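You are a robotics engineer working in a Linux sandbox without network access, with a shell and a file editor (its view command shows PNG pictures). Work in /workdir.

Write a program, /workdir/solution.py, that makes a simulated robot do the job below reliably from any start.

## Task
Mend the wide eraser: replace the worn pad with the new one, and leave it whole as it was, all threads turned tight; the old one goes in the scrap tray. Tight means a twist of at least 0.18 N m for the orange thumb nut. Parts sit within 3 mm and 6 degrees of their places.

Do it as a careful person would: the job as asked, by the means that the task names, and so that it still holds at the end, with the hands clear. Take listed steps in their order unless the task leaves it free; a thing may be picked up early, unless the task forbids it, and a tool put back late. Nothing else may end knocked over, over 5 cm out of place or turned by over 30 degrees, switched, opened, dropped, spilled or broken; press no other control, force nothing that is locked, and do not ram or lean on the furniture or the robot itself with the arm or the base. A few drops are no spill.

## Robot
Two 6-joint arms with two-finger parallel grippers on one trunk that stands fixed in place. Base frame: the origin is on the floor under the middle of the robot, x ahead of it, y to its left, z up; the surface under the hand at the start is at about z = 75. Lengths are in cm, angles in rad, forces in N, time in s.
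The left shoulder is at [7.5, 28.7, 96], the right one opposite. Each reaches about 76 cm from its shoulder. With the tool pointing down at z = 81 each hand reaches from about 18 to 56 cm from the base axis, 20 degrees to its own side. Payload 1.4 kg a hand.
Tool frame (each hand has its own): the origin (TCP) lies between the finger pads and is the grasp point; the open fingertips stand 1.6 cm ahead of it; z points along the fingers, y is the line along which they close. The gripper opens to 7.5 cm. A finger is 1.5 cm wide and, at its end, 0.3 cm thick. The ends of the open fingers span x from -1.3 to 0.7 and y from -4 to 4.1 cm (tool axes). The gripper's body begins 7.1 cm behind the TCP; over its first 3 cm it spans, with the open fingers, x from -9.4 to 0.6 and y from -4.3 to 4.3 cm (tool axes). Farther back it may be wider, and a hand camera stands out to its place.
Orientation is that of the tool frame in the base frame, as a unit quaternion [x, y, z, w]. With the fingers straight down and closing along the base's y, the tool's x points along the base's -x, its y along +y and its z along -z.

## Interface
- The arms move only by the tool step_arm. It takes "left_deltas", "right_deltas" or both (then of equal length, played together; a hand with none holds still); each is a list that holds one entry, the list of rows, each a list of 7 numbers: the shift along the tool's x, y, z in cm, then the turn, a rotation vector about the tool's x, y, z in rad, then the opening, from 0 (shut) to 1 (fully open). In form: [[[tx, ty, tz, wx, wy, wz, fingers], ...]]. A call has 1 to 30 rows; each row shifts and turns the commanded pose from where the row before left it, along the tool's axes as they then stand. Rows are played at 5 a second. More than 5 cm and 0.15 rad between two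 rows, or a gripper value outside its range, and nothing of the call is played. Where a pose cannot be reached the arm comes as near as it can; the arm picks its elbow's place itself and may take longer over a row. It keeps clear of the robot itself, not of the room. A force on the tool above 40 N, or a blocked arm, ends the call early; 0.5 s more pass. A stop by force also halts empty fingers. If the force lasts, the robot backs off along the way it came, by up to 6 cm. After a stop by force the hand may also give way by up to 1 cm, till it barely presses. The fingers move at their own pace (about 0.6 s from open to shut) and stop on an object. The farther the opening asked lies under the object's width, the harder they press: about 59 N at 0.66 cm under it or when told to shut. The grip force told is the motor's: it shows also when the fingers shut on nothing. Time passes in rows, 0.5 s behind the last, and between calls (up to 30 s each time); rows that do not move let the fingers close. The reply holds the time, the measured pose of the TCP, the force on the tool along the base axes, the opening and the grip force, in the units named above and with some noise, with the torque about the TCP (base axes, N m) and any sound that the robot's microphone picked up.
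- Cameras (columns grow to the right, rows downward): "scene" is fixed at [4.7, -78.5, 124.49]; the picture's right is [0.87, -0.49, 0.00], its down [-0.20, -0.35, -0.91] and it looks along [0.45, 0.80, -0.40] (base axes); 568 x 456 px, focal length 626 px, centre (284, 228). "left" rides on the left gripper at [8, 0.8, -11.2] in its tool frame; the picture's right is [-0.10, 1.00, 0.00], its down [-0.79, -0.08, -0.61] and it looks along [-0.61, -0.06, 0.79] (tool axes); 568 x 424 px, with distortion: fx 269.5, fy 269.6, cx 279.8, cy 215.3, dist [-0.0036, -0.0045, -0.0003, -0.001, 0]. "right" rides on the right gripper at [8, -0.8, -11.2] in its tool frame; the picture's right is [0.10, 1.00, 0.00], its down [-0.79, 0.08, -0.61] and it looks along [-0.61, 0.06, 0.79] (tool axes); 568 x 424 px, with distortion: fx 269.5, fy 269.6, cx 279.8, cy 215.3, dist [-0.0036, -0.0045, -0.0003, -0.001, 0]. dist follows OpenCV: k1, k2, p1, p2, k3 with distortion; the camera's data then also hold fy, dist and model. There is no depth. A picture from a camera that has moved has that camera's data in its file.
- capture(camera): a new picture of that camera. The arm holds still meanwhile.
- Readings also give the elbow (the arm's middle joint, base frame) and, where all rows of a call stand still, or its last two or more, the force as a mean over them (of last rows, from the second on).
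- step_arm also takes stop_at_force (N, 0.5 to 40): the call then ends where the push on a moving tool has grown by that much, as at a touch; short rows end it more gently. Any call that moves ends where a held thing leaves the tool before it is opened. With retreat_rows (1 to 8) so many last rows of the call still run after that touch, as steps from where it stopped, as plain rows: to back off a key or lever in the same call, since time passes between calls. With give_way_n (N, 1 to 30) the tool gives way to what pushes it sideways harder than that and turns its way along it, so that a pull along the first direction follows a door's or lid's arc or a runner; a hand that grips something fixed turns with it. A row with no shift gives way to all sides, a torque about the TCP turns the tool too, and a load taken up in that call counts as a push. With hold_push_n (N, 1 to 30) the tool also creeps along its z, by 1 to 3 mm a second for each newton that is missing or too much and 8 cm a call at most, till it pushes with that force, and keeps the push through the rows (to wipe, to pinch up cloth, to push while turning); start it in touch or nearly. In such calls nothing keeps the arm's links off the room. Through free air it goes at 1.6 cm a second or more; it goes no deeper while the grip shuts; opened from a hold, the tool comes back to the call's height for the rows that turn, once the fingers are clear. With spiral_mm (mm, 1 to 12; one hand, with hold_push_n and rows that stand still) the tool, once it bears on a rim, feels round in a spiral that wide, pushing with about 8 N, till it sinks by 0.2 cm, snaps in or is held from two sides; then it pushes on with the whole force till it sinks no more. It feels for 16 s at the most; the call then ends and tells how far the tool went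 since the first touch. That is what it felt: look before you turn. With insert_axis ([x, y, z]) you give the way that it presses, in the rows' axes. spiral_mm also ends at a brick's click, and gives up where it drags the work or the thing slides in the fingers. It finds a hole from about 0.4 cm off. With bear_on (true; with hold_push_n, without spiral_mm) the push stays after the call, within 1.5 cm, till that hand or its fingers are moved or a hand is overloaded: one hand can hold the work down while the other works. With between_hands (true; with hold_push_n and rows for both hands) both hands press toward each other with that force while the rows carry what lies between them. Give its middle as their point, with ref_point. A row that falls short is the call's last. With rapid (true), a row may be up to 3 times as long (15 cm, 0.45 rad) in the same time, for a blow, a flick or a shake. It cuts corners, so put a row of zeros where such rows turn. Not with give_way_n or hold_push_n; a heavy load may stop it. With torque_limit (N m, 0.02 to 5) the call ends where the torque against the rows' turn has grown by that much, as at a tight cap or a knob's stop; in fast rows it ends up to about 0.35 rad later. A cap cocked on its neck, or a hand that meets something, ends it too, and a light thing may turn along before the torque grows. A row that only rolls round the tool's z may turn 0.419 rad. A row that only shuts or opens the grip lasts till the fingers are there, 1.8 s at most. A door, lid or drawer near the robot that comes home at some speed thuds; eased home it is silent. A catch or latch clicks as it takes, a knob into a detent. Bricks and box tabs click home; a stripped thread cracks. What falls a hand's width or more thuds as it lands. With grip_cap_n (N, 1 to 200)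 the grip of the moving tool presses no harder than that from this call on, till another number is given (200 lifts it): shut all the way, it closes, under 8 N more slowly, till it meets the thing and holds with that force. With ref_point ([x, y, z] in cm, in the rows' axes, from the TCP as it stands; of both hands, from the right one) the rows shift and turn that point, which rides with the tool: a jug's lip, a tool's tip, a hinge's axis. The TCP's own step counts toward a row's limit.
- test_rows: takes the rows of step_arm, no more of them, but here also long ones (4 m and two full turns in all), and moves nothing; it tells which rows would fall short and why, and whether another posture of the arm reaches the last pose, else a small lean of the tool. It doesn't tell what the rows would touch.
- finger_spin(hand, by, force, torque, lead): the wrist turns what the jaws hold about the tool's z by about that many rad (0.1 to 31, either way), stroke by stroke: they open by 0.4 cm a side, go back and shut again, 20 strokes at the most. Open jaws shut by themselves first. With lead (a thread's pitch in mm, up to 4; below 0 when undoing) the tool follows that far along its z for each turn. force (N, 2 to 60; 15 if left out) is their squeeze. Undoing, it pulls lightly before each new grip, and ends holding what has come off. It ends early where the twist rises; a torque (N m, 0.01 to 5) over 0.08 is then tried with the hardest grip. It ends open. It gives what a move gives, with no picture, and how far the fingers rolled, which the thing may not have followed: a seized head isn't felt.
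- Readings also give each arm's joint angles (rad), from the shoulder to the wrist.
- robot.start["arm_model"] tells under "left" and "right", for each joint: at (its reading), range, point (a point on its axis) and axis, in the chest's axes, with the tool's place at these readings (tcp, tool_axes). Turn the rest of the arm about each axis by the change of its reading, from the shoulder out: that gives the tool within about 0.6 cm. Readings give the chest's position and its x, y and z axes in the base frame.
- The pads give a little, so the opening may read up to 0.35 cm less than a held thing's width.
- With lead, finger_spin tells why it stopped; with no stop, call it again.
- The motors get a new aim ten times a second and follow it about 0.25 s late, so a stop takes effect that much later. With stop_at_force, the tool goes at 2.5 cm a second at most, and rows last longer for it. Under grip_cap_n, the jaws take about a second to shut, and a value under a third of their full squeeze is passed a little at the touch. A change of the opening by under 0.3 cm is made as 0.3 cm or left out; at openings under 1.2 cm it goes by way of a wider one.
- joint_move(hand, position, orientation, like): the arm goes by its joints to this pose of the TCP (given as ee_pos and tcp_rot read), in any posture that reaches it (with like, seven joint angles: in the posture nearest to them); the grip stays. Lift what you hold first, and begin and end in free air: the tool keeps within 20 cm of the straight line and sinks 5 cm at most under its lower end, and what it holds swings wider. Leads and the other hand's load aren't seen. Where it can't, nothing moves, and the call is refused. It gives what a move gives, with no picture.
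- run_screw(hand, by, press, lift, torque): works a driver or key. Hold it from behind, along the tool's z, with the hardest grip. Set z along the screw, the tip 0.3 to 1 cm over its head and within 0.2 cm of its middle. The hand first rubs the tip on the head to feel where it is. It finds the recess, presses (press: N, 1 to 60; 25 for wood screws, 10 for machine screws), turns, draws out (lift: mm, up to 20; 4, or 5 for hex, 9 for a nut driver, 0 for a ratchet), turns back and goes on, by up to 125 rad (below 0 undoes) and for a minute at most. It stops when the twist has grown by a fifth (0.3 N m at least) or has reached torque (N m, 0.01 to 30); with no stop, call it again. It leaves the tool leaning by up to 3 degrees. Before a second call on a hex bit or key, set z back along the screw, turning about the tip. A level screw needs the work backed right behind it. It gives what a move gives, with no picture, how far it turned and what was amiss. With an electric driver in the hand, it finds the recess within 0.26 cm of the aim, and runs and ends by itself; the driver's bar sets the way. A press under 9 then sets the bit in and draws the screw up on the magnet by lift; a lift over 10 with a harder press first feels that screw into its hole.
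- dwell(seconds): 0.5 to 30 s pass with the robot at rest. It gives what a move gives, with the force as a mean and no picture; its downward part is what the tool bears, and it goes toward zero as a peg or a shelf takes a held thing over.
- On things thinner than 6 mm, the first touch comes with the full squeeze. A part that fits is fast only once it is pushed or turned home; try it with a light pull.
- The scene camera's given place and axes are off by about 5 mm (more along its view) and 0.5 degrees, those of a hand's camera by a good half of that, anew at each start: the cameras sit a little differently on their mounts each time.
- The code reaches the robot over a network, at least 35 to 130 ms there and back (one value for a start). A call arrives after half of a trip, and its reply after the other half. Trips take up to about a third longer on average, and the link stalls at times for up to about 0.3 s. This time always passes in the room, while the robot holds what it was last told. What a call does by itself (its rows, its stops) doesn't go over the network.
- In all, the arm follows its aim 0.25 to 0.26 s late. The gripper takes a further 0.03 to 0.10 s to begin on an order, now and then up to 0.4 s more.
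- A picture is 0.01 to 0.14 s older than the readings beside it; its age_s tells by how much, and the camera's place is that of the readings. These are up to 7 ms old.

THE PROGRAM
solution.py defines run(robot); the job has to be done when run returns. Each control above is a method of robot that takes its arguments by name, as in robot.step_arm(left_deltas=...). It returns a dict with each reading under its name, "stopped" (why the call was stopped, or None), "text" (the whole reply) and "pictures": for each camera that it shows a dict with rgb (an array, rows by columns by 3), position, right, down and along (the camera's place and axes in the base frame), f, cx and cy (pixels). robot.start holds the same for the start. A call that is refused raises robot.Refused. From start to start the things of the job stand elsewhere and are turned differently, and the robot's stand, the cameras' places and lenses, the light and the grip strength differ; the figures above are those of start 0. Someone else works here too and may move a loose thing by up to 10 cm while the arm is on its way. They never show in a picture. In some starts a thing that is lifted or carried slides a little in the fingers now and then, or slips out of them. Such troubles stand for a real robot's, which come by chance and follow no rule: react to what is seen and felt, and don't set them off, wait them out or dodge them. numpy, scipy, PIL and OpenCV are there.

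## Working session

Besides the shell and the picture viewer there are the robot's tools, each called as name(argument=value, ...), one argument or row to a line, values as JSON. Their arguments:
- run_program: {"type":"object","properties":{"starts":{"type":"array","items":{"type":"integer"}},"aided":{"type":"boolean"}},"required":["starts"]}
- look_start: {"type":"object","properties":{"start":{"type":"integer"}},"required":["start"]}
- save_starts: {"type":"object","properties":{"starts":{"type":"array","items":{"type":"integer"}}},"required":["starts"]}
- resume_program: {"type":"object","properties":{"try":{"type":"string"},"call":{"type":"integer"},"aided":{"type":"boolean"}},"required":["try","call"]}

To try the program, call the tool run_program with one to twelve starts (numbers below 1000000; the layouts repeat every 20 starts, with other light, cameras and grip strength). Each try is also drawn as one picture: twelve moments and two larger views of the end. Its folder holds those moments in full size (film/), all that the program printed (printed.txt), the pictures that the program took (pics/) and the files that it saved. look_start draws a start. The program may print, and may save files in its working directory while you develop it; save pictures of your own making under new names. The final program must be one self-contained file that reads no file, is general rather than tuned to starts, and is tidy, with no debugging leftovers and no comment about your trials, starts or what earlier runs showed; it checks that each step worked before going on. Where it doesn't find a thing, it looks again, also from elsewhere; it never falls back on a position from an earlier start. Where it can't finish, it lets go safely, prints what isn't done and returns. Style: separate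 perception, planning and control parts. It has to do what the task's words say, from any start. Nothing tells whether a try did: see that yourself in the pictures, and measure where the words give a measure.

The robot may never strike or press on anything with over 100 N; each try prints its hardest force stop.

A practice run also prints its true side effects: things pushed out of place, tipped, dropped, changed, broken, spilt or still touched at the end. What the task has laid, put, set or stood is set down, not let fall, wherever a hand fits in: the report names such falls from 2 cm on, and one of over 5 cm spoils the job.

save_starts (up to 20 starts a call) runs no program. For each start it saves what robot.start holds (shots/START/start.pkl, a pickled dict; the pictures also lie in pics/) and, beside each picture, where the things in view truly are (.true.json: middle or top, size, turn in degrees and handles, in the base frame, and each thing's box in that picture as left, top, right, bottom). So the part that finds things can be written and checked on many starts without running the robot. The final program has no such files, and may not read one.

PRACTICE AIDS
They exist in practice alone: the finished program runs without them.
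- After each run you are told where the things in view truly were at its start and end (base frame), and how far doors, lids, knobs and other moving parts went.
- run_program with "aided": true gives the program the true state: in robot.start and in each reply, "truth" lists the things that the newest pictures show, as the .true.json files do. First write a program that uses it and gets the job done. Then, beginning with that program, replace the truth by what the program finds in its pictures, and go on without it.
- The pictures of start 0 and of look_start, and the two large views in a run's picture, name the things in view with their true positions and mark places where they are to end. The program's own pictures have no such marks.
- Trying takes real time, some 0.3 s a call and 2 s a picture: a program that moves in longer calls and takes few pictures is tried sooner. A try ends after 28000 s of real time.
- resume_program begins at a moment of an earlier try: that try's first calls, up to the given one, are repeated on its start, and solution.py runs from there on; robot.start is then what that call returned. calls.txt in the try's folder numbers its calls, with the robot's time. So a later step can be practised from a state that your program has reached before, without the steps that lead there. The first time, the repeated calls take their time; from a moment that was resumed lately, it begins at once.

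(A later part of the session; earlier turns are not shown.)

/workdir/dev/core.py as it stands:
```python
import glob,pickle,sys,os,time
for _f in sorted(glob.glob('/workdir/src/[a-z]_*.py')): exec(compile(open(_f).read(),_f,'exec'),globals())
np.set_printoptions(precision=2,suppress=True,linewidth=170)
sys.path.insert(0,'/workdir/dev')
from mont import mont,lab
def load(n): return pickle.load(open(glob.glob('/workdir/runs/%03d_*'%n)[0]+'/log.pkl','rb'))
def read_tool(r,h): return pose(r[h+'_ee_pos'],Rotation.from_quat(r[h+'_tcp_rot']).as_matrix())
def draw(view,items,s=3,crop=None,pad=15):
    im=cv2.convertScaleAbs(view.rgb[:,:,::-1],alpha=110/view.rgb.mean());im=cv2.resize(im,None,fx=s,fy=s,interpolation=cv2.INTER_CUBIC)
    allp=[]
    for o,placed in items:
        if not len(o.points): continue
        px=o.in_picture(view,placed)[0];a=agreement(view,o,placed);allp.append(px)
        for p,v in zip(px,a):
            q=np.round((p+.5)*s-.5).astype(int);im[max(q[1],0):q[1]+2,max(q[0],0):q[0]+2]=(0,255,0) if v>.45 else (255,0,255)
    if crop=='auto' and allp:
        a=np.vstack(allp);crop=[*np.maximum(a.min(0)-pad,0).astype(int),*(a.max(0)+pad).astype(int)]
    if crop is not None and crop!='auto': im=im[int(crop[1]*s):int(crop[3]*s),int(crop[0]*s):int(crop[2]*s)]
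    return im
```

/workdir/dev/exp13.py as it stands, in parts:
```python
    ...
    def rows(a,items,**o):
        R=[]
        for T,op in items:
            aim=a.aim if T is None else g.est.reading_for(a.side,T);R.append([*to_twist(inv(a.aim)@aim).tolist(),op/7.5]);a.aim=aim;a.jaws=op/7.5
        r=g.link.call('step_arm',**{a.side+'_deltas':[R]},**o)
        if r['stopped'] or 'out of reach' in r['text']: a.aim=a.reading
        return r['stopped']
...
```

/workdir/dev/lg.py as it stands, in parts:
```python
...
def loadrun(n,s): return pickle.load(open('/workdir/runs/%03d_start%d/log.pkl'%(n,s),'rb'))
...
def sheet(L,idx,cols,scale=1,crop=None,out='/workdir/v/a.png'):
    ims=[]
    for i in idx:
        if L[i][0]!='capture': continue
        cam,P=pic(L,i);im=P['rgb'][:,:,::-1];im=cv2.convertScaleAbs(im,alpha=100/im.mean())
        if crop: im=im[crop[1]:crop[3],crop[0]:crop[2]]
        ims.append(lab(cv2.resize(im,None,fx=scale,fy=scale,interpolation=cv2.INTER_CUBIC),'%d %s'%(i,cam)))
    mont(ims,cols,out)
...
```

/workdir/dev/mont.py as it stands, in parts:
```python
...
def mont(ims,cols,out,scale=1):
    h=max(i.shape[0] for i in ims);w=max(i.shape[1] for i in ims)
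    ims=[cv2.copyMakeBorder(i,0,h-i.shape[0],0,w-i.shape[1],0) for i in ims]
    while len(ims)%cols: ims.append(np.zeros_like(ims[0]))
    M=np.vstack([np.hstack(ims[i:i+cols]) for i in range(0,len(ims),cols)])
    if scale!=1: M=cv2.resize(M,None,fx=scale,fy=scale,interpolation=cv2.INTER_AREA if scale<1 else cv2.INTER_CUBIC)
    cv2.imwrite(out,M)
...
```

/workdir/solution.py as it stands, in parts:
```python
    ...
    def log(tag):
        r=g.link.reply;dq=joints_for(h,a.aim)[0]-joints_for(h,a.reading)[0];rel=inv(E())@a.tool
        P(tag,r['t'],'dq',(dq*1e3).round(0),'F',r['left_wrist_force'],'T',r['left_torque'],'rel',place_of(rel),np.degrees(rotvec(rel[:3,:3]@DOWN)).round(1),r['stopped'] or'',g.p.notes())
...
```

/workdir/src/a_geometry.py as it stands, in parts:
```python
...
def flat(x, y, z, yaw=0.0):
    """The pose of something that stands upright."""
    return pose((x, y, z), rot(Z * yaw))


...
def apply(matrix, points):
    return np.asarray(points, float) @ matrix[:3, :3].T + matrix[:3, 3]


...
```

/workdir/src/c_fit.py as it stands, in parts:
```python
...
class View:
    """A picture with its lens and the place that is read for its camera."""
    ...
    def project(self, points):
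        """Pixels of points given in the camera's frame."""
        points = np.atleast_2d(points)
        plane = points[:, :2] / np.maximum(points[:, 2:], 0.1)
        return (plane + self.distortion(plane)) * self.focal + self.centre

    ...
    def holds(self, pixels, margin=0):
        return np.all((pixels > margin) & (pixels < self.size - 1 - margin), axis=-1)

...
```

```bash
cd /workdir && cat dev/exp13.py; cat solution.py; cat dev/mont.py; cat shots/0/pics/*left*.true.json | head -c 5000
```

```text
import sys;sys.path.insert(0,'/workdir/dev')
from rig import *
import traceback
def slack(g,h,T):
    q,sp=g.est.true_joints(h,T);return min((q-JOINT_RANGE[:,0]).min(),(JOINT_RANGE[:,1]-q).min(),sp/5)
def run(robot):
    g=Rig(robot)
    try: job(g,int(os.getcwd().split('start')[-1]))
    except Exception: traceback.print_exc(file=sys.stdout)
    g.p.save()
def job(g,start):
    A=g.arms;E=g.est.eraser;t0=time.time();cur=[None]
    mode={14:'own',1:'builtin',3:'ride',13:'own'}[start]
    st=dict(nuts=[-1,1],washers=[-1,1],frame=True,mid='worn')
    def upd(): g.S=eraser_solids(**st)
    def truth(name,near):
        T=g.p.thing(name)
        if not T: g.p.capture(camera='scene');T=g.p.thing(name)
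        if not T: return None
        return min(T,key=lambda t:norm(np.array(t['centre'][:2])-near[:2]))
    def tr(name,near):
        t=truth(name,near);b=truth('wide eraser body',near)
        print('   TRUTH',name,t and (t['centre'],t['yaw'],t['tilt'],t['foot_top_z']),'body',b and (b['centre'],b['yaw']),'real %.0f'%(time.time()-t0))
    def use(h):
        if cur[0]!=h:
            o='left' if h=='right' else 'right'
            a=A[o];a.move(pose([0,0,max(0,92-a.tool[2,3])])@a.tool,pointing_down([28,36*SIDES[o],99],0),step=4.5);cur[0]=h
        return A[h]
    def up(a,z=86.5):
        a.move(pose([0,0,max(0,z-a.tool[2,3])])@a.tool,step=1.5)
    def best(cands): return max(cands,key=lambda c:min(slack(g,c[0],pose([0,0,d])@T) for T in c[1:] for d in(0,4))-.05*abs(g.est.true_joints(c[0],c[1])[0][5]))
    def bearing(h,p): d=p[:2]-arm_base(h)[:2];return np.arctan2(d[1],d[0])
    def goto(h,T,ex=()):
        a=use(h);up(a);a.move(pose([0,0,max(3.5,87-T()[2,3])])@T(),step=4);g.est.loosen_eraser(.1,.005);g.see(h,ex)
        a.move(pose([0,0,2])@T(),step=1.5);g.see(h,ex);a.settle(pose([0,0,2])@T(),.12,3);a.move(T(),step=1);a.settle(T(),.1,4);g.see(h,ex);return a
    side=1 if apply(E(),[0,1,0])[0]>E()[0,3] else -1
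    B=truth('mending board',np.zeros(3));Bp=flat(*B['centre'],np.radians(B['yaw']));npad=truth('new pad',np.zeros(3))
    def free(p): q=apply(inv(Bp),p);return min(16-abs(q[1]),norm(p[:2]-npad['centre'][:2])-3)
    fs=max((1,-1),key=lambda s:min(free(apply(E(),[x,8.5*s,0])) for x in(-12,-6,0,6,12)));print('frame side',fs)
    def nutarm(e): return min(SIDES,key=lambda h:abs(norm(apply(E(),[10*e,0,0])[:2]-arm_base(h)[:2])-33))
    def at(h,e,z,d): p=apply(E(),[10*e,0,z]);return pointing_down(p,bearing(h,p)+d)
    def rows(a,items,**o):
        R=[]
        for T,op in items:
            aim=a.aim if T is None else g.est.reading_for(a.side,T);R.append([*to_twist(inv(a.aim)@aim).tolist(),op/7.5]);a.aim=aim;a.jaws=op/7.5
        r=g.link.call('step_arm',**{a.side+'_deltas':[R]},**o)
        if r['stopped'] or 'out of reach' in r['text']: a.aim=a.reading
        return r['stopped']
    def grab(a,cap,name,part):
        a.set_jaws(0,grip_cap_n=cap);g.show('grip '+name,a.side);return inv(a.tool)@part
    def lay(a,held,where,ex,name,op):
        T=where@inv(held);a.move(pose([0,0,max(0,a.tool[2,3]-T[2,3])])@T,step=2);g.see(a.side,ex);tr(name,place_of(where));a.move(pose([0,0,.6])@T,step=1.5);a.move(pose([0,0,-.35])@T,step=.3);g.show('laid '+name,a.side);print('   z',(a.tool@held)[2,3]-where[2,3]);a.set_jaws(op);up(a,84);g.see(a.side);tr(name,place_of(where))
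    park={}
    for e in(-1,1):
        h=nutarm(e);a=use(h);a.set_jaws(4.6);up(a)
        for d,z in((0,13),(-1.2,10),(1.2,10)): a.move(at(h,e,z,d),step=4.5,swing=.14);g.see(h)
        a=goto(h,lambda:at(h,e,6.22,-1.8))
        for k in range(12):
            z=6.22+min(.6,.058*k)
            if k==0:
                a.set_jaws(0,grip_cap_n=200)
                for d in(.03,.06,.09,.12,.16,.2): a.move(at(h,e,z,-1.8+d));g.show('undo',h)
            rows(a,[(None,2.2)]*2+[(at(h,e,z+.058*s,-1.6+3.4*s if k==0 else -1.8+3.6*s),2.2) for s in np.arange(1,10)/9]+[(None,4.4)]*2+[(at(h,e,z+.058,1.8-3.6*s),4.4) for s in np.arange(1,10)/9],rapid=True)
            if e in st['nuts']: st['nuts'].remove(e)
            upd();g.S+=nut_solids(10*e,NUT_SEAT+min(.6,.058*k+.058));g.est.loosen_eraser(.15,.01);g.see(h,quiet=k%4>0)
        tr('orange thumb nut',apply(E(),[10*e,0,0]))
        if mode=='ride': upd();continue
        upd();a.move(at(h,e,6.82,0),swing=.4,rapid=True);g.see(h);a.settle(at(h,e,6.82,0),.1,4);held=grab(a,25,'nut',E()@shift(10*e,0,4.8));ex=[(nut_solids(),held)]
        a.move(at(h,e,8.8,0),step=.6);g.see(h,ex);park['nut',e]=E()@shift(10*e+e*5.5,0,0);lay(a,held,park['nut',e],ex,'orange thumb nut',4.6)
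        a=goto(h,lambda:at(h,e,5.1,0));held=grab(a,20,'washer',E()@shift(10*e,0,3.4));st['washers'].remove(e);upd();ex=[(washer_solids(),held)]
        a.move(at(h,e,8.4,0),step=.6);g.see(h,ex);park['washer',e]=E()@shift(10*e,-fs*6.5,0);lay(a,held,park['washer',e],ex,'thick brass washer',4.6)
    g.mark('nuts_off')
    on=lambda z,d,P=None:(E() if P is None else P)@pointing_down([0,0,z],d)
    fp=E()@shift(0,8.5*fs,0)
    h,T,_=best([(h,on(4.3,d),on(1.7,d,fp)) for h in SIDES for d in(0,np.pi)]);fh=h;fd=heading_of(T)-yaw_of(E());print('frame arm',h,fd,slack(g,h,T))
    use(h).set_jaws(7.5);a=goto(h,lambda:on(4.3,fd));held=grab(a,200,'frame',E()@shift(0,0,2.6));st['frame']=False;st['washers']=[];upd();ex=[(frame_solids(),held)]
    for z in(5,6,7,8.6): a.move(on(z,fd),step=.4);g.show('frame up',h);g.see(h,ex);tr('pad frame',place_of(E()))
    lay(a,held,fp,ex,'pad frame',7.5);g.mark('frame_off')
    for e in(-1,1): tr('orange thumb nut',apply(E(),[10*e,0,0]));tr('thick brass washer',apply(E(),[10*e,0,0]))
    tray=truth('scrap tray',np.zeros(3));tp=lambda d:flat(*tray['centre'][:2],76.3,d)
    h='right';_,T=best([(h,on(4.9,d)) for d in(0,np.pi)]);d=heading_of(T)-yaw_of(E());print('worn slack',slack(g,h,T))
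    use(h).set_jaws(6.5);a=goto(h,lambda:on(4.9,d));held=grab(a,15,'worn',E()@shift(0,0,2.2));st['mid']=None;upd();ex=[(pad_solids('worn'),held)]
    a.move(on(8.9,d),step=.6);g.show('worn up',h);g.see(h,ex);tr('worn pad',place_of(E()))
    lay(a,held,tp(bearing(h,np.array(tray['centre']))+d),ex,'worn pad',6)
    up(a,88);a.move(pointing_down(place_of(E())+[-4,-4,11],bearing(h,place_of(E()))));g.see(h);g.mark('worn_off')
    def loose(name,near):
        t=truth(name,near);return flat(*t['centre'][:2],BOARD_Z,np.radians(t['yaw']))
    def fetch(h,name,near,T,cap,op):
        a=use(h);a.set_jaws(op);up(a);a.move(pose([0,0,7])@T(loose(name,near)),step=4);g.see(h);P=loose(name,near);a=goto(h,lambda:T(P));held=grab(a,cap,name,P);a.move(pose([0,0,7.2])@T(P),step=1.2);return a,held
    def insert(a,held,ex,x,entry,seat,name,flip=0):
        h=a.side;tgt=lambda z,o=(0,0):E()@flat(x+o[0],o[1],z,flip)@inv(held)
        part=lambda:place_of(inv(E())@a.tool@held)-[x,0,0]
        a.move(tgt(max(entry,5.8)+1),step=2.5);g.see(h,ex);a.move(tgt(entry+.5),step=1);g.see(h,ex);a.settle(tgt(entry+.5),.1,4);g.see(h,ex);a.settle(tgt(entry+.5),.1,4);print('  above',part());tr(name,apply(E(),[x,0,0]))
        if name[0] in'ot' and x>0: a.nudge([.3,0,0]);print('  off on purpose',part())
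        a.nudge([0,0,-1.3],step=.3);g.show('down '+name,h);print('  at',part());g.see(h,ex,True);tr(name,apply(E(),[x,0,0]))
        if part()[2]>entry-.25:
            if mode=='builtin': a.play([a.aim]*3,hold_push_n=6,spiral_mm=6);a.aim=a.reading
            else: a.play([pose([r*np.cos(t),r*np.sin(t),-.2])@a.aim for r,t in zip([*np.linspace(.15,.55,26),.4,.2,.1,0],np.arange(30)*.8)])
            g.show('spiral',h);print('  at',part());g.est.loosen_eraser(.2,.01);g.see(h,ex);tr(name,apply(E(),[x,0,0]))
        a.nudge([0,0,seat-.5-(place_of(inv(E())@g.est.true_tool(h,a.aim)@held)[2])],step=.4);g.show('seat '+name,h);print('  at',part());g.est.loosen_eraser(.2,.01);g.see(h,ex);tr(name,apply(E(),[x,0,0]))
    NP=loose('new pad',np.zeros(3));c=best([(h,on(2.7,d,NP),on(4.9,d2)) for h in SIDES for d in(0,np.pi) for d2 in(0,np.pi)]);d=heading_of(c[1])-yaw_of(NP);d2=heading_of(c[2])-yaw_of(E())
    a,held=fetch(c[0],'new pad',np.zeros(3),lambda P:on(2.7,d,P),15,6.5);insert(a,held,[(pad_solids('felt'),held)],0,2.9,2.2,'new pad',d2-d);a.set_jaws(6.5);up(a);st['mid']='felt';upd();g.see(a.side);tr('new pad',place_of(E()));g.mark('new_in')
    a,held=fetch(fh,'pad frame',place_of(fp),lambda P:on(1.7,fd+yaw_of(E())-yaw_of(P)+wrap(yaw_of(P)-yaw_of(E()),np.pi),P),200,7.5)
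    flip=np.round(wrap(heading_of(on(0,fd))-heading_of(E()@inv(held)))/np.pi)*np.pi
    insert(a,held,[(frame_solids(),held)],0,5.8,2.6,'pad frame',flip);a.set_jaws(7.5);up(a);st['frame']=True;upd();g.see(a.side);tr('pad frame',place_of(E()));g.mark('frame_on')
    for e in(-1,1): tr('orange thumb nut',apply(E(),[10*e,0,0]));tr('thick brass washer',apply(E(),[10*e,0,0]))
    for e in(-1,1):
        h=nutarm(e)
        if mode!='ride':
            for kind,name,z,seat,cap,sol in(('washer','thick brass washer',1.7,3.4,20,washer_solids()),('nut','orange thumb nut',2.02,4.8,25,nut_solids())):
                a,held=fetch(h,name,place_of(park[kind,e]),lambda P:pointing_down(place_of(P)+Z*z,bearing(h,place_of(P))),cap,4.6)
                flip=heading_of(at(h,e,0,0 if kind=='washer' else 1.0))-heading_of(E()@inv(held))
                insert(a,held,[(sol,held)],10*e,5.8,seat,name,flip)
                if kind=='washer': a.set_jaws(4.6);up(a);st['washers'].append(e);upd();g.see(h);tr(name,apply(E(),[10*e,0,0]))
            a.set_jaws(4.4,grip_cap_n=200)
        else:
            use(h).set_jaws(4.4,grip_cap_n=200);a=goto(h,lambda:at(h,e,6.82,1.0))
        a.move(at(h,e,6.7,1.8),swing=.4,rapid=True);g.mark('screw%d'%e);done=False
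        for k in range(16):
            z=6.7-min(.5,.058*k)
            rows(a,[(None,2.2)]*3)
            s=rows(a,[(at(h,e,z-.058*s,1.8-3.6*s),2.2) for s in np.arange(1,31)/30] if k>=9 else [(at(h,e,z-.058*s,1.8-3.6*s),2.2) for s in np.arange(1,10)/9],torque_limit=.12,rapid=True)
            g.show('stroke %d'%k,h);g.est.loosen_eraser(.15,.01);g.see(h,quiet=True);tr('orange thumb nut',apply(E(),[10*e,0,0]))
            if s and k>=8:
                d=heading_of(a.tool)-bearing(h,apply(E(),[10*e,0,0]));press=1.2 if e>0 else 0
                if d>-1.2:
                    a.set_jaws(0)
                    for j in range(1,26):
                        a.move(at(h,e,6.22-press,d-.025*j));g.show('tight',h)
                        if j%3==0: g.p.capture(camera=h);tr('orange thumb nut',apply(E(),[10*e,0,0]))
                        if abs(g.link.reply[h+'_torque'][2])>(.45 if start!=13 else 3): break
                    done=True
            a.set_jaws(4.4)
            if done: break
            g.see(h,quiet=True);a.move(at(h,e,z,1.8),swing=.4,rapid=True)
        up(a);st['nuts'].append(e);upd();g.est.loosen_eraser(.5,.05);g.see(h)
    g.mark('end')
import sys;sys.path.insert(0,'/workdir/dev')
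from rig import *
from lg import jac
import traceback
K=np.array([80,80,80,10,10,10.])
def run(robot):
    g=Rig(robot)
    try: job(g,int(os.getcwd().split('start')[-1]))
    except Exception: traceback.print_exc(file=sys.stdout)
    g.p.save()
def job(g,start):
    A=g.arms;E=g.est.eraser;h='left';a=A[h];e=-1;out=open('out.txt','w')
    def P(*x): print(*x,file=out,flush=True)
    A['right'].move(pointing_down([28,-36,99],0),step=4.5)
    def bearing(p): d=p[:2]-arm_base(h)[:2];return np.arctan2(d[1],d[0])
    def at(z,d): p=apply(E(),[10*e,0,z]);return pointing_down(p,bearing(p)+d)
    def Q(T): return g.est.true_joints(h,T)[0]
    def playq(qs,**o): return a.play([tool_at(h,q) for q in qs],**o)
    def shake(T,amps=(14,-12,10,-8,5,0),pat=np.array([.6,1,.8,.8,.8,.8])):
        playq([Q(T)+pat*x*1e-3 for x in amps]);a.aim=a.reading
    a.set_jaws(4.6)
    if start==3:
        rng=np.random.default_rng(0);base=at(12,0);a.move(base)
        pats={'all':np.array([.6,1,.8,.8,.8,.8]),'alt':np.array([.6,1,-.8,.8,.8,.8]),'z':np.array([.6,1,.8,-.8,.8,.8])}
        for name,pat in pats.items():
          for amps in((0,),(14,-12,10,-8,5,0),(9,-9,7,-5,0),(10,10,-9,-9,6,6,0),(22,-18,14,-10,6,0)):
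            if amps==(0,) and name!='all': continue
            er=[];dn=[]
            for k in range(5):
                T=pose(rng.uniform(-.4,.4,3))@base;shake(T,amps,pat);er.append(a.miss(T)[0]*10)
                T0=a.reading;T1=pose([0,0,-.7])@T0;q0,q1=joints_for(h,T0)[0],joints_for(h,T1)[0];n=8;amp=abs(amps[0])*.7
                playq([q0+(q1-q0)*(i+1)/n+pat*amp*1e-3*(-1)**i*min(1,(n-1-i)/2) for i in range(n)]);dn.append((place_of(a.reading)-place_of(T1))*10)
                a.move(base)
            P(name,amps,'settle',np.mean(er,0),np.std(er,0),'down',np.mean(dn,0),np.std(dn,0))
        return
    for d,z in((0,13),(-1.2,10),(1.2,10)): a.move(at(z,d),step=4.5,swing=.14);g.see(h,quiet=True)
    a.move(at(8,.5));g.see(h,quiet=True);a.move(at(6.22,.5),step=1);shake(at(6.22,.5));g.see(h,quiet=True);shake(at(6.22,.5));a.set_jaws(0)
    def log(tag):
        r=g.link.reply;dq=joints_for(h,a.aim)[0]-joints_for(h,a.reading)[0];rel=inv(E())@a.tool
        P(tag,r['t'],'dq',(dq*1e3).round(0),'F',r['left_wrist_force'],'T',r['left_torque'],'rel',place_of(rel),np.degrees(rotvec(rel[:3,:3]@DOWN)).round(1),r['stopped'] or'',g.p.notes())
    def tr():
        g.p.capture(camera=h);n=min(g.p.thing('orange thumb nut'),key=lambda t:-t['centre'][1]);b=g.p.thing('wide eraser body')[0];P('  TR',n['centre'],n['yaw'],b['centre'],b['yaw'])
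    def pressed(d,F):
        q=Q(at(6.22,d));return q+jac(h,q).T@[0,0,-F,0,0,0]/K
    log('grip');tr();d=.5
    if start==14:
        F0=0
        for F in(0,8,16,25):
            playq([pressed(d,F0+(F-F0)*s) for s in(.25,.5,.75,1,1)]);F0=F;log('press %d'%F)
            for j in range(1,7): playq([pressed(d-(.012+F*.0005)*j,F)]);log(' cw')
            tr();g.est.loosen_eraser(.3,.03);g.see(h,quiet=True);d=heading_of(a.tool)-bearing(apply(E(),[10*e,0,0]));playq([pressed(d,F)]);log(' back')
        for j in range(1,16): playq([pressed(d+.015*j,25)]);log(' ccw')
        tr()
    if start==13:
        playq([pressed(d,30*s) for s in np.linspace(.1,1,8)]);log('press')
        for j in range(1,26):
            playq([pressed(d-.02*j,30)]);log(' cw')
            if j%5==0: tr()
    if start==1:
        def roll(by,n,**o):
            a.play([g.est.reading_for(h,at(6.22,d+by*(i+1)/n)) for i in range(n)],**o);log('roll');a.aim=a.reading;tr()
        playq([pressed(d,0)]);roll(-.4,10,hold_push_n=15,torque_limit=.3)
        d=heading_of(a.tool)-bearing(apply(E(),[10*e,0,0]));roll(.4,10,hold_push_n=15)
        for k in range(2):
            d=heading_of(a.tool)-bearing(apply(E(),[10*e,0,0]));roll(.4,4)
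        for k in range(6):
            d=heading_of(a.tool)-bearing(apply(E(),[10*e,0,0]));playq([pressed(d,15*s) for s in(.3,.6,1)]);a.play([tool_at(h,pressed(d-.04*(i+1),15)) for i in range(10)],torque_limit=.25);log('tighten');tr()
            if g.link.reply['stopped']: break
        a.play([a.aim]*3);log('still')
import sys,glob,cv2,numpy as np,os
def mont(ims,cols,out,scale=1):
    h=max(i.shape[0] for i in ims);w=max(i.shape[1] for i in ims)
    ims=[cv2.copyMakeBorder(i,0,h-i.shape[0],0,w-i.shape[1],0) for i in ims]
    while len(ims)%cols: ims.append(np.zeros_like(ims[0]))
    M=np.vstack([np.hstack(ims[i:i+cols]) for i in range(0,len(ims),cols)])
    if scale!=1: M=cv2.resize(M,None,fx=scale,fy=scale,interpolation=cv2.INTER_AREA if scale<1 else cv2.INTER_CUBIC)
    cv2.imwrite(out,M)
def lab(im,t):
    im=np.ascontiguousarray(im);cv2.putText(im,str(t),(3,14),0,.5,(0,255,255),1);return im
if __name__=='__main__':
    run=glob.glob('/workdir/runs/%s_*'%sys.argv[1])[0];sel=sys.argv[2];cols=int(sys.argv[3]);scale=float(sys.argv[4])
    crop=[int(a) for a in sys.argv[5].split(',')] if len(sys.argv)>5 else None
    fs=sorted(glob.glob(run+'/pics/*.png'),key=lambda f:int(os.path.basename(f).split('_')[0]))
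    if sel!='all':
        want=set()
        for a in sel.split(','):
            want|=set(range(int(a.split('-')[0]),int(a.split('-')[-1])+1))
        fs=[f for f in fs if int(os.path.basename(f).split('_')[0]) in want]
    ims=[]
    for f in fs:
        im=cv2.imread(f);im=cv2.convertScaleAbs(im,alpha=100/im.mean())
        if crop: im=im[crop[1]:crop[3],crop[0]:crop[2]]
        im=cv2.resize(im,None,fx=scale,fy=scale,interpolation=cv2.INTER_AREA if scale<1 else cv2.INTER_CUBIC)
        ims.append(lab(im,os.path.basename(f)[:-4]))
    mont(ims,cols,'/workdir/v/a.png')
{"time_s": 0.0, "things": [{"name": "wide eraser body", "centre": [48.4, -2.6, 78.8], "size": [23.6, 6.0, 5.8], "yaw": -91.0, "tilt": 0, "foot_top_z": [75.9, 81.7], "box": [160, 219, 298, 256]}, {"name": "outer felt pad", "centre": [48.5, 2.1, 79.6], "size": [4.0, 4.8, 3.1], "yaw": -91.0, "tilt": 0, "foot_top_z": [78.1, 81.2], "box": [245, 237, 267, 262]}, {"name": "new pad", "centre": [39.1, 27.4, 77.4], "size": [4.0, 4.8, 3.1], "yaw": 36.0, "tilt": 0, "foot_top_z": [75.9, 79.0], "box": [395, 162, 439, 204]}, {"name": "outer felt pad", "centre": [48.3, -7.3, 79.6], "size": [4.0, 4.8, 3.1], "yaw": -91.0, "tilt": 0, "foot_top_z": [78.1, 81.2]}, {"name": "pad frame", "centre": [48.4, -2.6, 78.9], "size": [23.2, 5.3, 0.8], "yaw": -91.0, "tilt": 0, "foot_top_z": [78.5, 79.3], "box": [157, 230, 297, 258]}, {"name": "thick brass washer", "centre": [48.5, 7.4, 79.7], "size": [2.2, 2.2, 0.8], "yaw": -91.0, "tilt": 0, "foot_top_z": [79.3, 80.1], "box": [281, 240, 294, 246]}, {"name": "thick brass washer", "centre": [48.3, -12.6, 79.7], "size": [2.2, 2.2, 0.8], "yaw": -91.0, "tilt": 0, "foot_top_z": [79.3, 80.1]}, {"name": "orange thumb nut", "centre": [48.5, 7.4, 80.8], "size": [2.6, 2.6, 1.5], "yaw": -91.0, "tilt":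 0, "foot_top_z": [80.1, 81.6], "box": [279, 244, 296, 260]}, {"name": "orange thumb nut", "centre": [48.3, -12.6, 80.8], "size": [2.6, 2.6, 1.5], "yaw": -91.0, "tilt": 0, "foot_top_z": [80.1, 81.6]}, {"name": "worn pad", "centre": [48.4, -2.6, 79.6], "size": [4.0, 4.8, 3.1], "yaw": -91.0, "tilt": 0, "foot_top_z": [78.1, 81.2], "box": [215, 238, 240, 262]}, {"name": "scrap tray", "top": [44.2, -29.8, 76.3], "size": [14.0, 12.0], "yaw": -85.0}, {"name": "mending board", "centre": [39.0, -3.2, 75.4], "size": [76.0, 32.0, 0.9], "yaw": -85.0, "tilt": 0, "foot_top_z": [75.0, 75.9], "box": [-17, 26, 507, 275]}, {"name": "scrap tray", "centre": [44.2, -29.8, 77.4], "size": [15.0, 13.0, 3.0], "yaw": -85.0, "tilt": 0, "foot_top_z": [75.9, 78.9], "box": [1, 187, 129, 263]}, {"name": "eraser leaflet", "centre": [66.3, 18.4, 88.3], "size": [42.0, 19.3, 26.5], "yaw": -85.0, "tilt": 0, "foot_top_z": [75.0, 101.5], "box": [237, 249, 516, 436]}]}
```

View /workdir/start0/pics/000_scene.png

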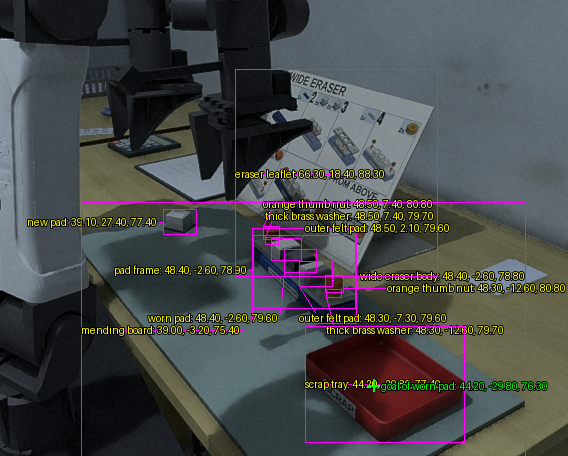

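View /workdir/start0/pics/000_right.png

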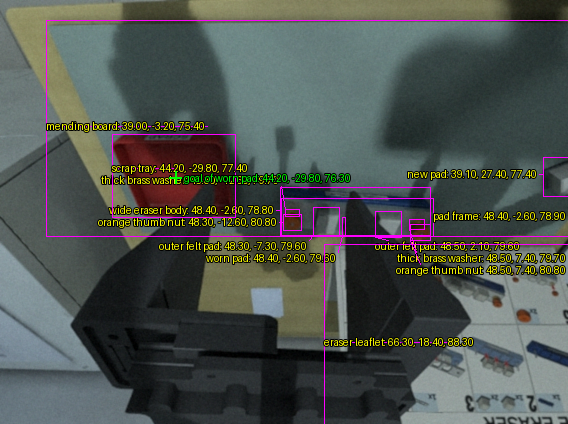

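```bash
cd /workdir/dev && cat > /tmp/a.py <<'E'
from lg import *
for s in (1,3,13,14):
    L=loadrun(13,s);c=[i for i in range(len(L)) if L[i][0]=='capture'];print(s,len(L),len(c))
L=loadrun(13,14);c=[i for i in range(len(L)) if L[i][0]=='capture']
sheet(L,c[::len(c)//24][:24],4,.7,crop=(0,0,568,330))
E
python3 /tmp/a.py 2>&1 || PYTHONPATH=/workdir/dev python3 /tmp/a.py
```

```text
Traceback (most recent call last):
  File "/tmp/a.py", line 1, in <module>
    from lg import *
ModuleNotFoundError: No module named 'lg'Traceback (most recent call last):
  File "/tmp/a.py", line 1, in <module>
    from lg import *
  File "/workdir/dev/lg.py", line 1, in <module>
    from core import *
  File "/workdir/dev/core.py", line 2, in <module>
    for _f in sorted(glob.glob('/workdir/src/[a-z]_*.py')): exec(compile(open(_f).read(),_f,'exec'),globals())
                                                            ~~~~^^^^^^^^^^^^^^^^^^^^^^^^^^^^^^^^^^^^^^^^^^^^^^
  File "/workdir/src/a_geometry.py", line 5, in <module>
    import cv2
ModuleNotFoundError: No module named 'cv2'
```

```bash
echo $PYTHONPATH; which python python3; cd /workdir/dev && PYTHONPATH=$PYTHONPATH:/workdir/dev python3 /tmp/a.py; cat > /workdir/dev/py <<'E'
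#!/bin/bash
PYTHONPATH=$PYTHONPATH:/workdir/dev OMP_NUM_THREADS=1 OPENBLAS_NUM_THREADS=1 exec python3 "$@"
E
chmod +x /workdir/dev/py; python3 -c "import cv2,numpy,scipy,sys;print(cv2.__version__,numpy.__version__,scipy.__version__,sys.version)"
```

```text
/bin/python
/bin/python3
1 636 198
3 466 144
13 634 197
14 623 197
4.12.0 2.3.5 1.16.1 3.13.15 (main, Aug  5 2026, 12:25:43) [GCC 15.3.0]
```

View /workdir/v/a.png

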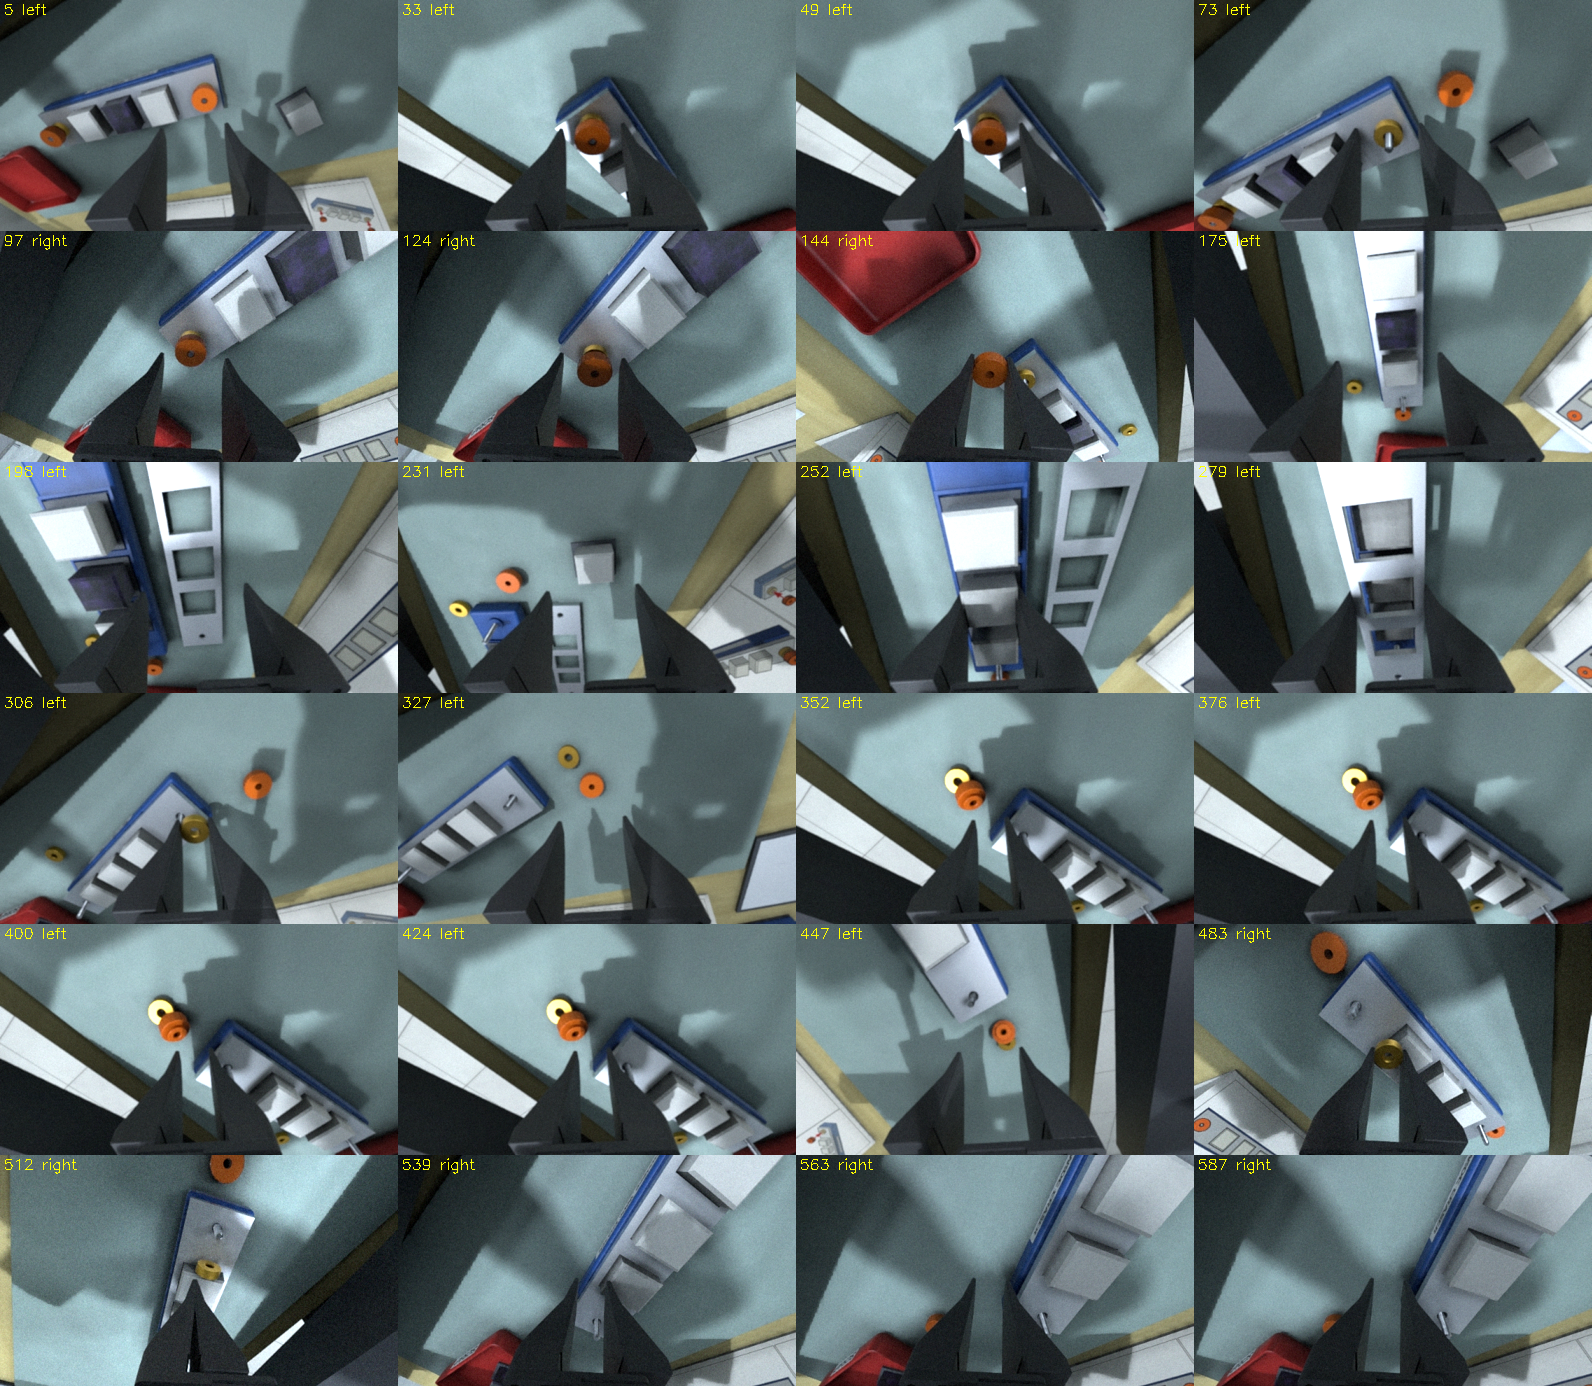

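```bash
cd /workdir/dev && cat > /tmp/a.py <<'E'
from lg import *
L=loadrun(13,14);c=[i for i in range(len(L)) if L[i][0]=='capture' and 195<i<275];print(c)
sheet(L,c,5,.55,crop=(0,0,568,330))
E
./py /tmp/a.py; ls /workdir/runs/014_start13 /workdir/runs/013_start14 | grep -v see; tail -c 1500 /workdir/runs/014_start13/printed.txt
```

```text
[198, 203, 205, 213, 216, 218, 223, 226, 231, 234, 236, 240, 244, 246, 248, 250, 252, 255, 259, 262, 264, 268, 272, 274]
/workdir/runs/013_start14:
calls.txt
end.pkl
film
film.png
frame_off.pkl
frame_on.pkl
log.pkl
new_in.pkl
nuts_off.pkl
pics
printed.txt
screw-1.pkl
screw1.pkl
solution.py
worn_off.pkl

/workdir/runs/014_start13:
calls.txt
film
film.png
log.pkl
out.txt
pics
printed.txt
solution.py
left fingers 0.9263764344401275 [ 0.3   0.07  0.03  0.    0.   -0.  ]
right fingers 0.8554973073771234 [ 0.56  0.04 -0.11  0.    0.   -0.  ]
```

View /workdir/v/a.png

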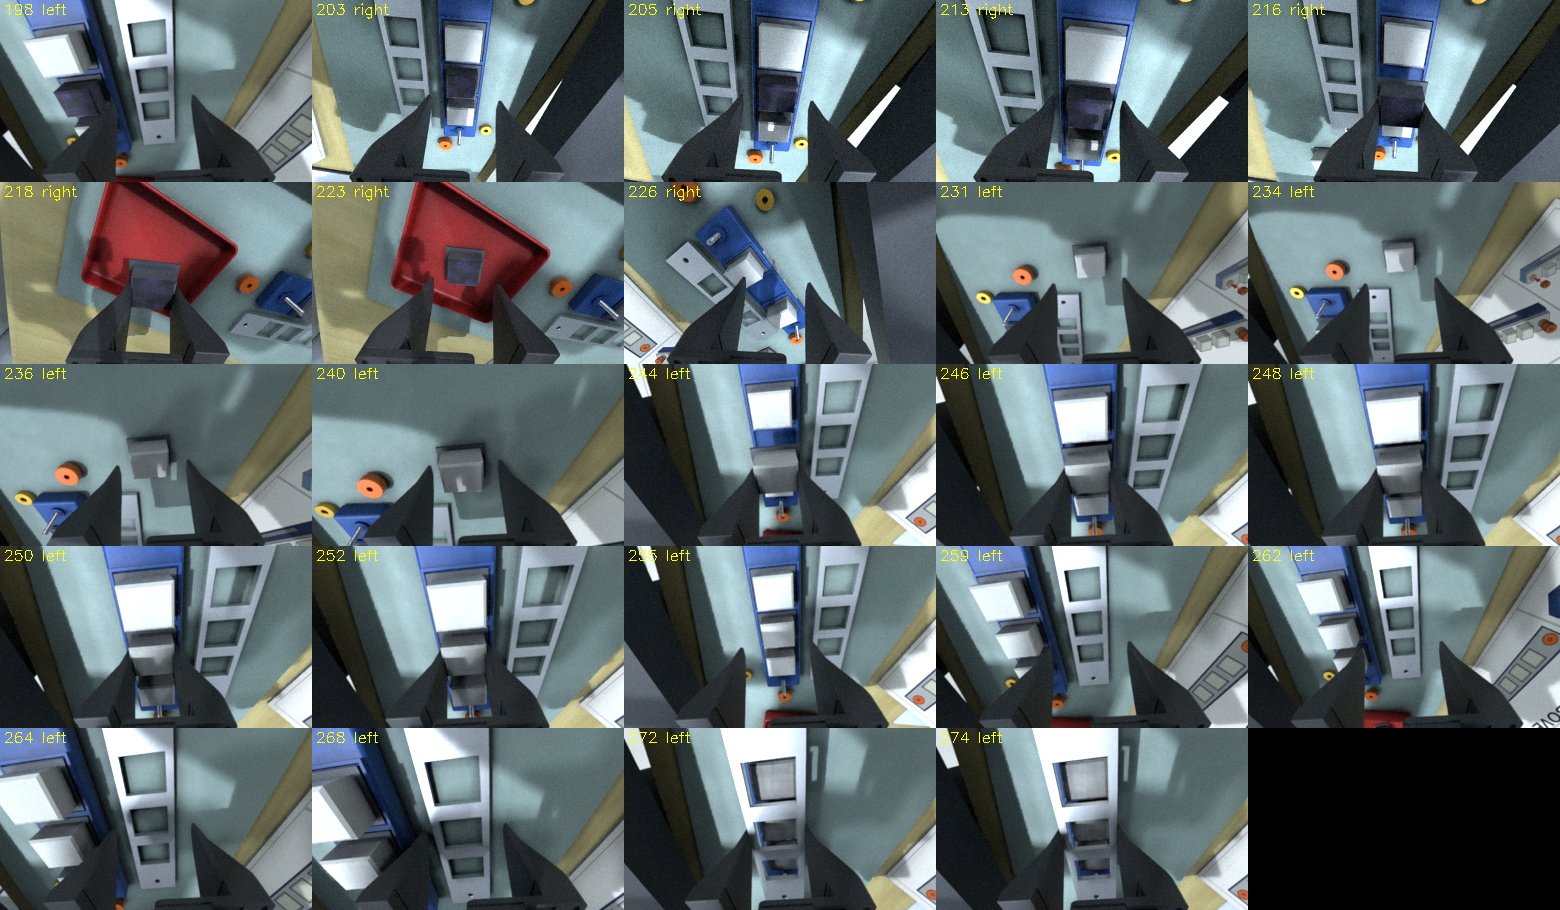

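```bash
cd /workdir/dev && cat > /tmp/a.py <<'E'
from lg import *
L=loadrun(13,14)
sheet(L,[226,244,248,205,262,274],3,2,crop=(130,0,410,320))
E
./py /tmp/a.py
```

```text
(no output)
```

View /workdir/v/a.png

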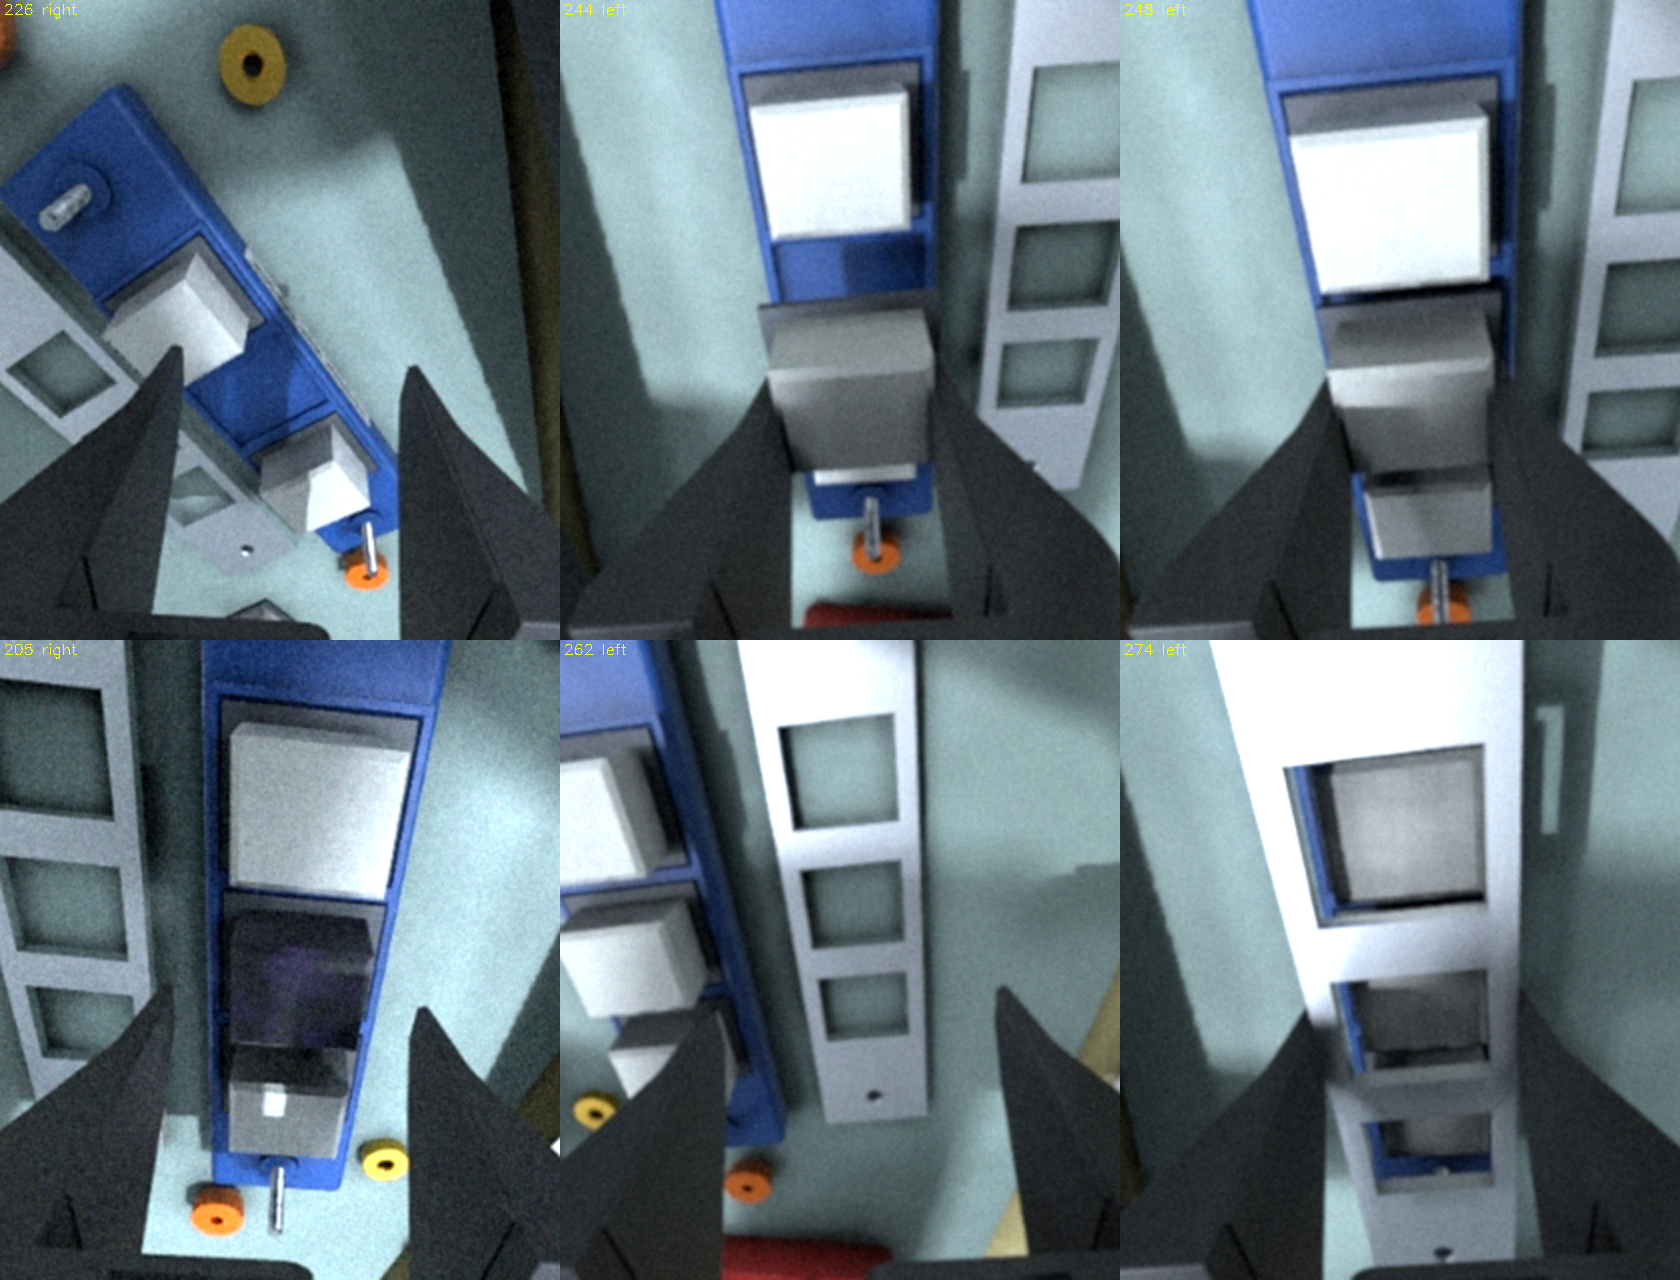

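```bash
cd /workdir/dev && cat > /tmp/a.py <<'E'
from lg import *
import json
ims=[];rows=[]
for s in range(20):
    st=pickle.load(open(f'/workdir/shots/{s}/start.pkl','rb'))
    for cam in('scene','left','right'):
        v=View(st['pictures'][cam]);b=cv2.GaussianBlur(v.rgb,(0,0),1.5)+1
        c=np.dstack([np.log(b[...,0]/b[...,1]),np.log(b[...,2]/b[...,1])])
        T=json.load(open(glob.glob(f'/workdir/shots/{s}/pics/*{cam}*.true.json')[0]))['things'];B=[t for t in T if t['name']=='mending board']
        if not B: continue
        B=B[0];P=flat(*B['centre'][:2],75.9,np.radians(B['yaw']));g=np.stack(np.meshgrid(np.arange(-35,35,.5),np.arange(-13,13,.5),[0]),-1).reshape(-1,3)
        px=v.project(apply(inv(v.camera)@P,g));px=px[v.holds(px)].astype(int);cc=c[px[:,1],px[:,0]];ll=b[px[:,1],px[:,0],1]
        m=np.array([-.18,-.03])
        for k in range(8): w=np.exp(-.5*((cc-m)**2).sum(1)/(.1 if k<3 else .04)**2);m=(cc*w[:,None]).sum(0)/w.sum()
        ok=w>.1;lo=ok&(ll<np.percentile(ll[ok],25));hi=ok&(ll>np.percentile(ll[ok],75))
        rows.append((s,cam,m,cc[lo].mean(0)-m,cc[hi].mean(0)-m,cc[lo].std(0),ll[lo].mean(),ll[hi].mean()))
        if cam!='left' and s%2==0:
            d=c-m;im=np.dstack([128+d[...,1]*400,np.full(d.shape[:2],128),128+d[...,0]*400]).clip(0,255).astype(np.uint8)
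            ims.append(lab(cv2.resize(im,(380,290),interpolation=cv2.INTER_AREA),f'{s} {cam}'))
for k in range(2,8):
    a=np.array([r[k] for r in rows]);print(k,a.mean(0).round(3),a.min(0),a.max(0))
mont(ims,5,'/workdir/v/a.png')
E
./py /tmp/a.py
```

```text
2 [-0.15 -0.02] [-0.26 -0.13] [-0.03  0.08]
3 [-0.01  0.01] [-0.03 -0.01] [0.03 0.02]
4 [ 0.01 -0.01] [-0.   -0.02] [0.02 0.  ]
5 [0.03 0.02] [0.02 0.01] [0.04 0.04]
6 50.087 13.260026 70.5157
7 122.012 78.31114 154.61891
```

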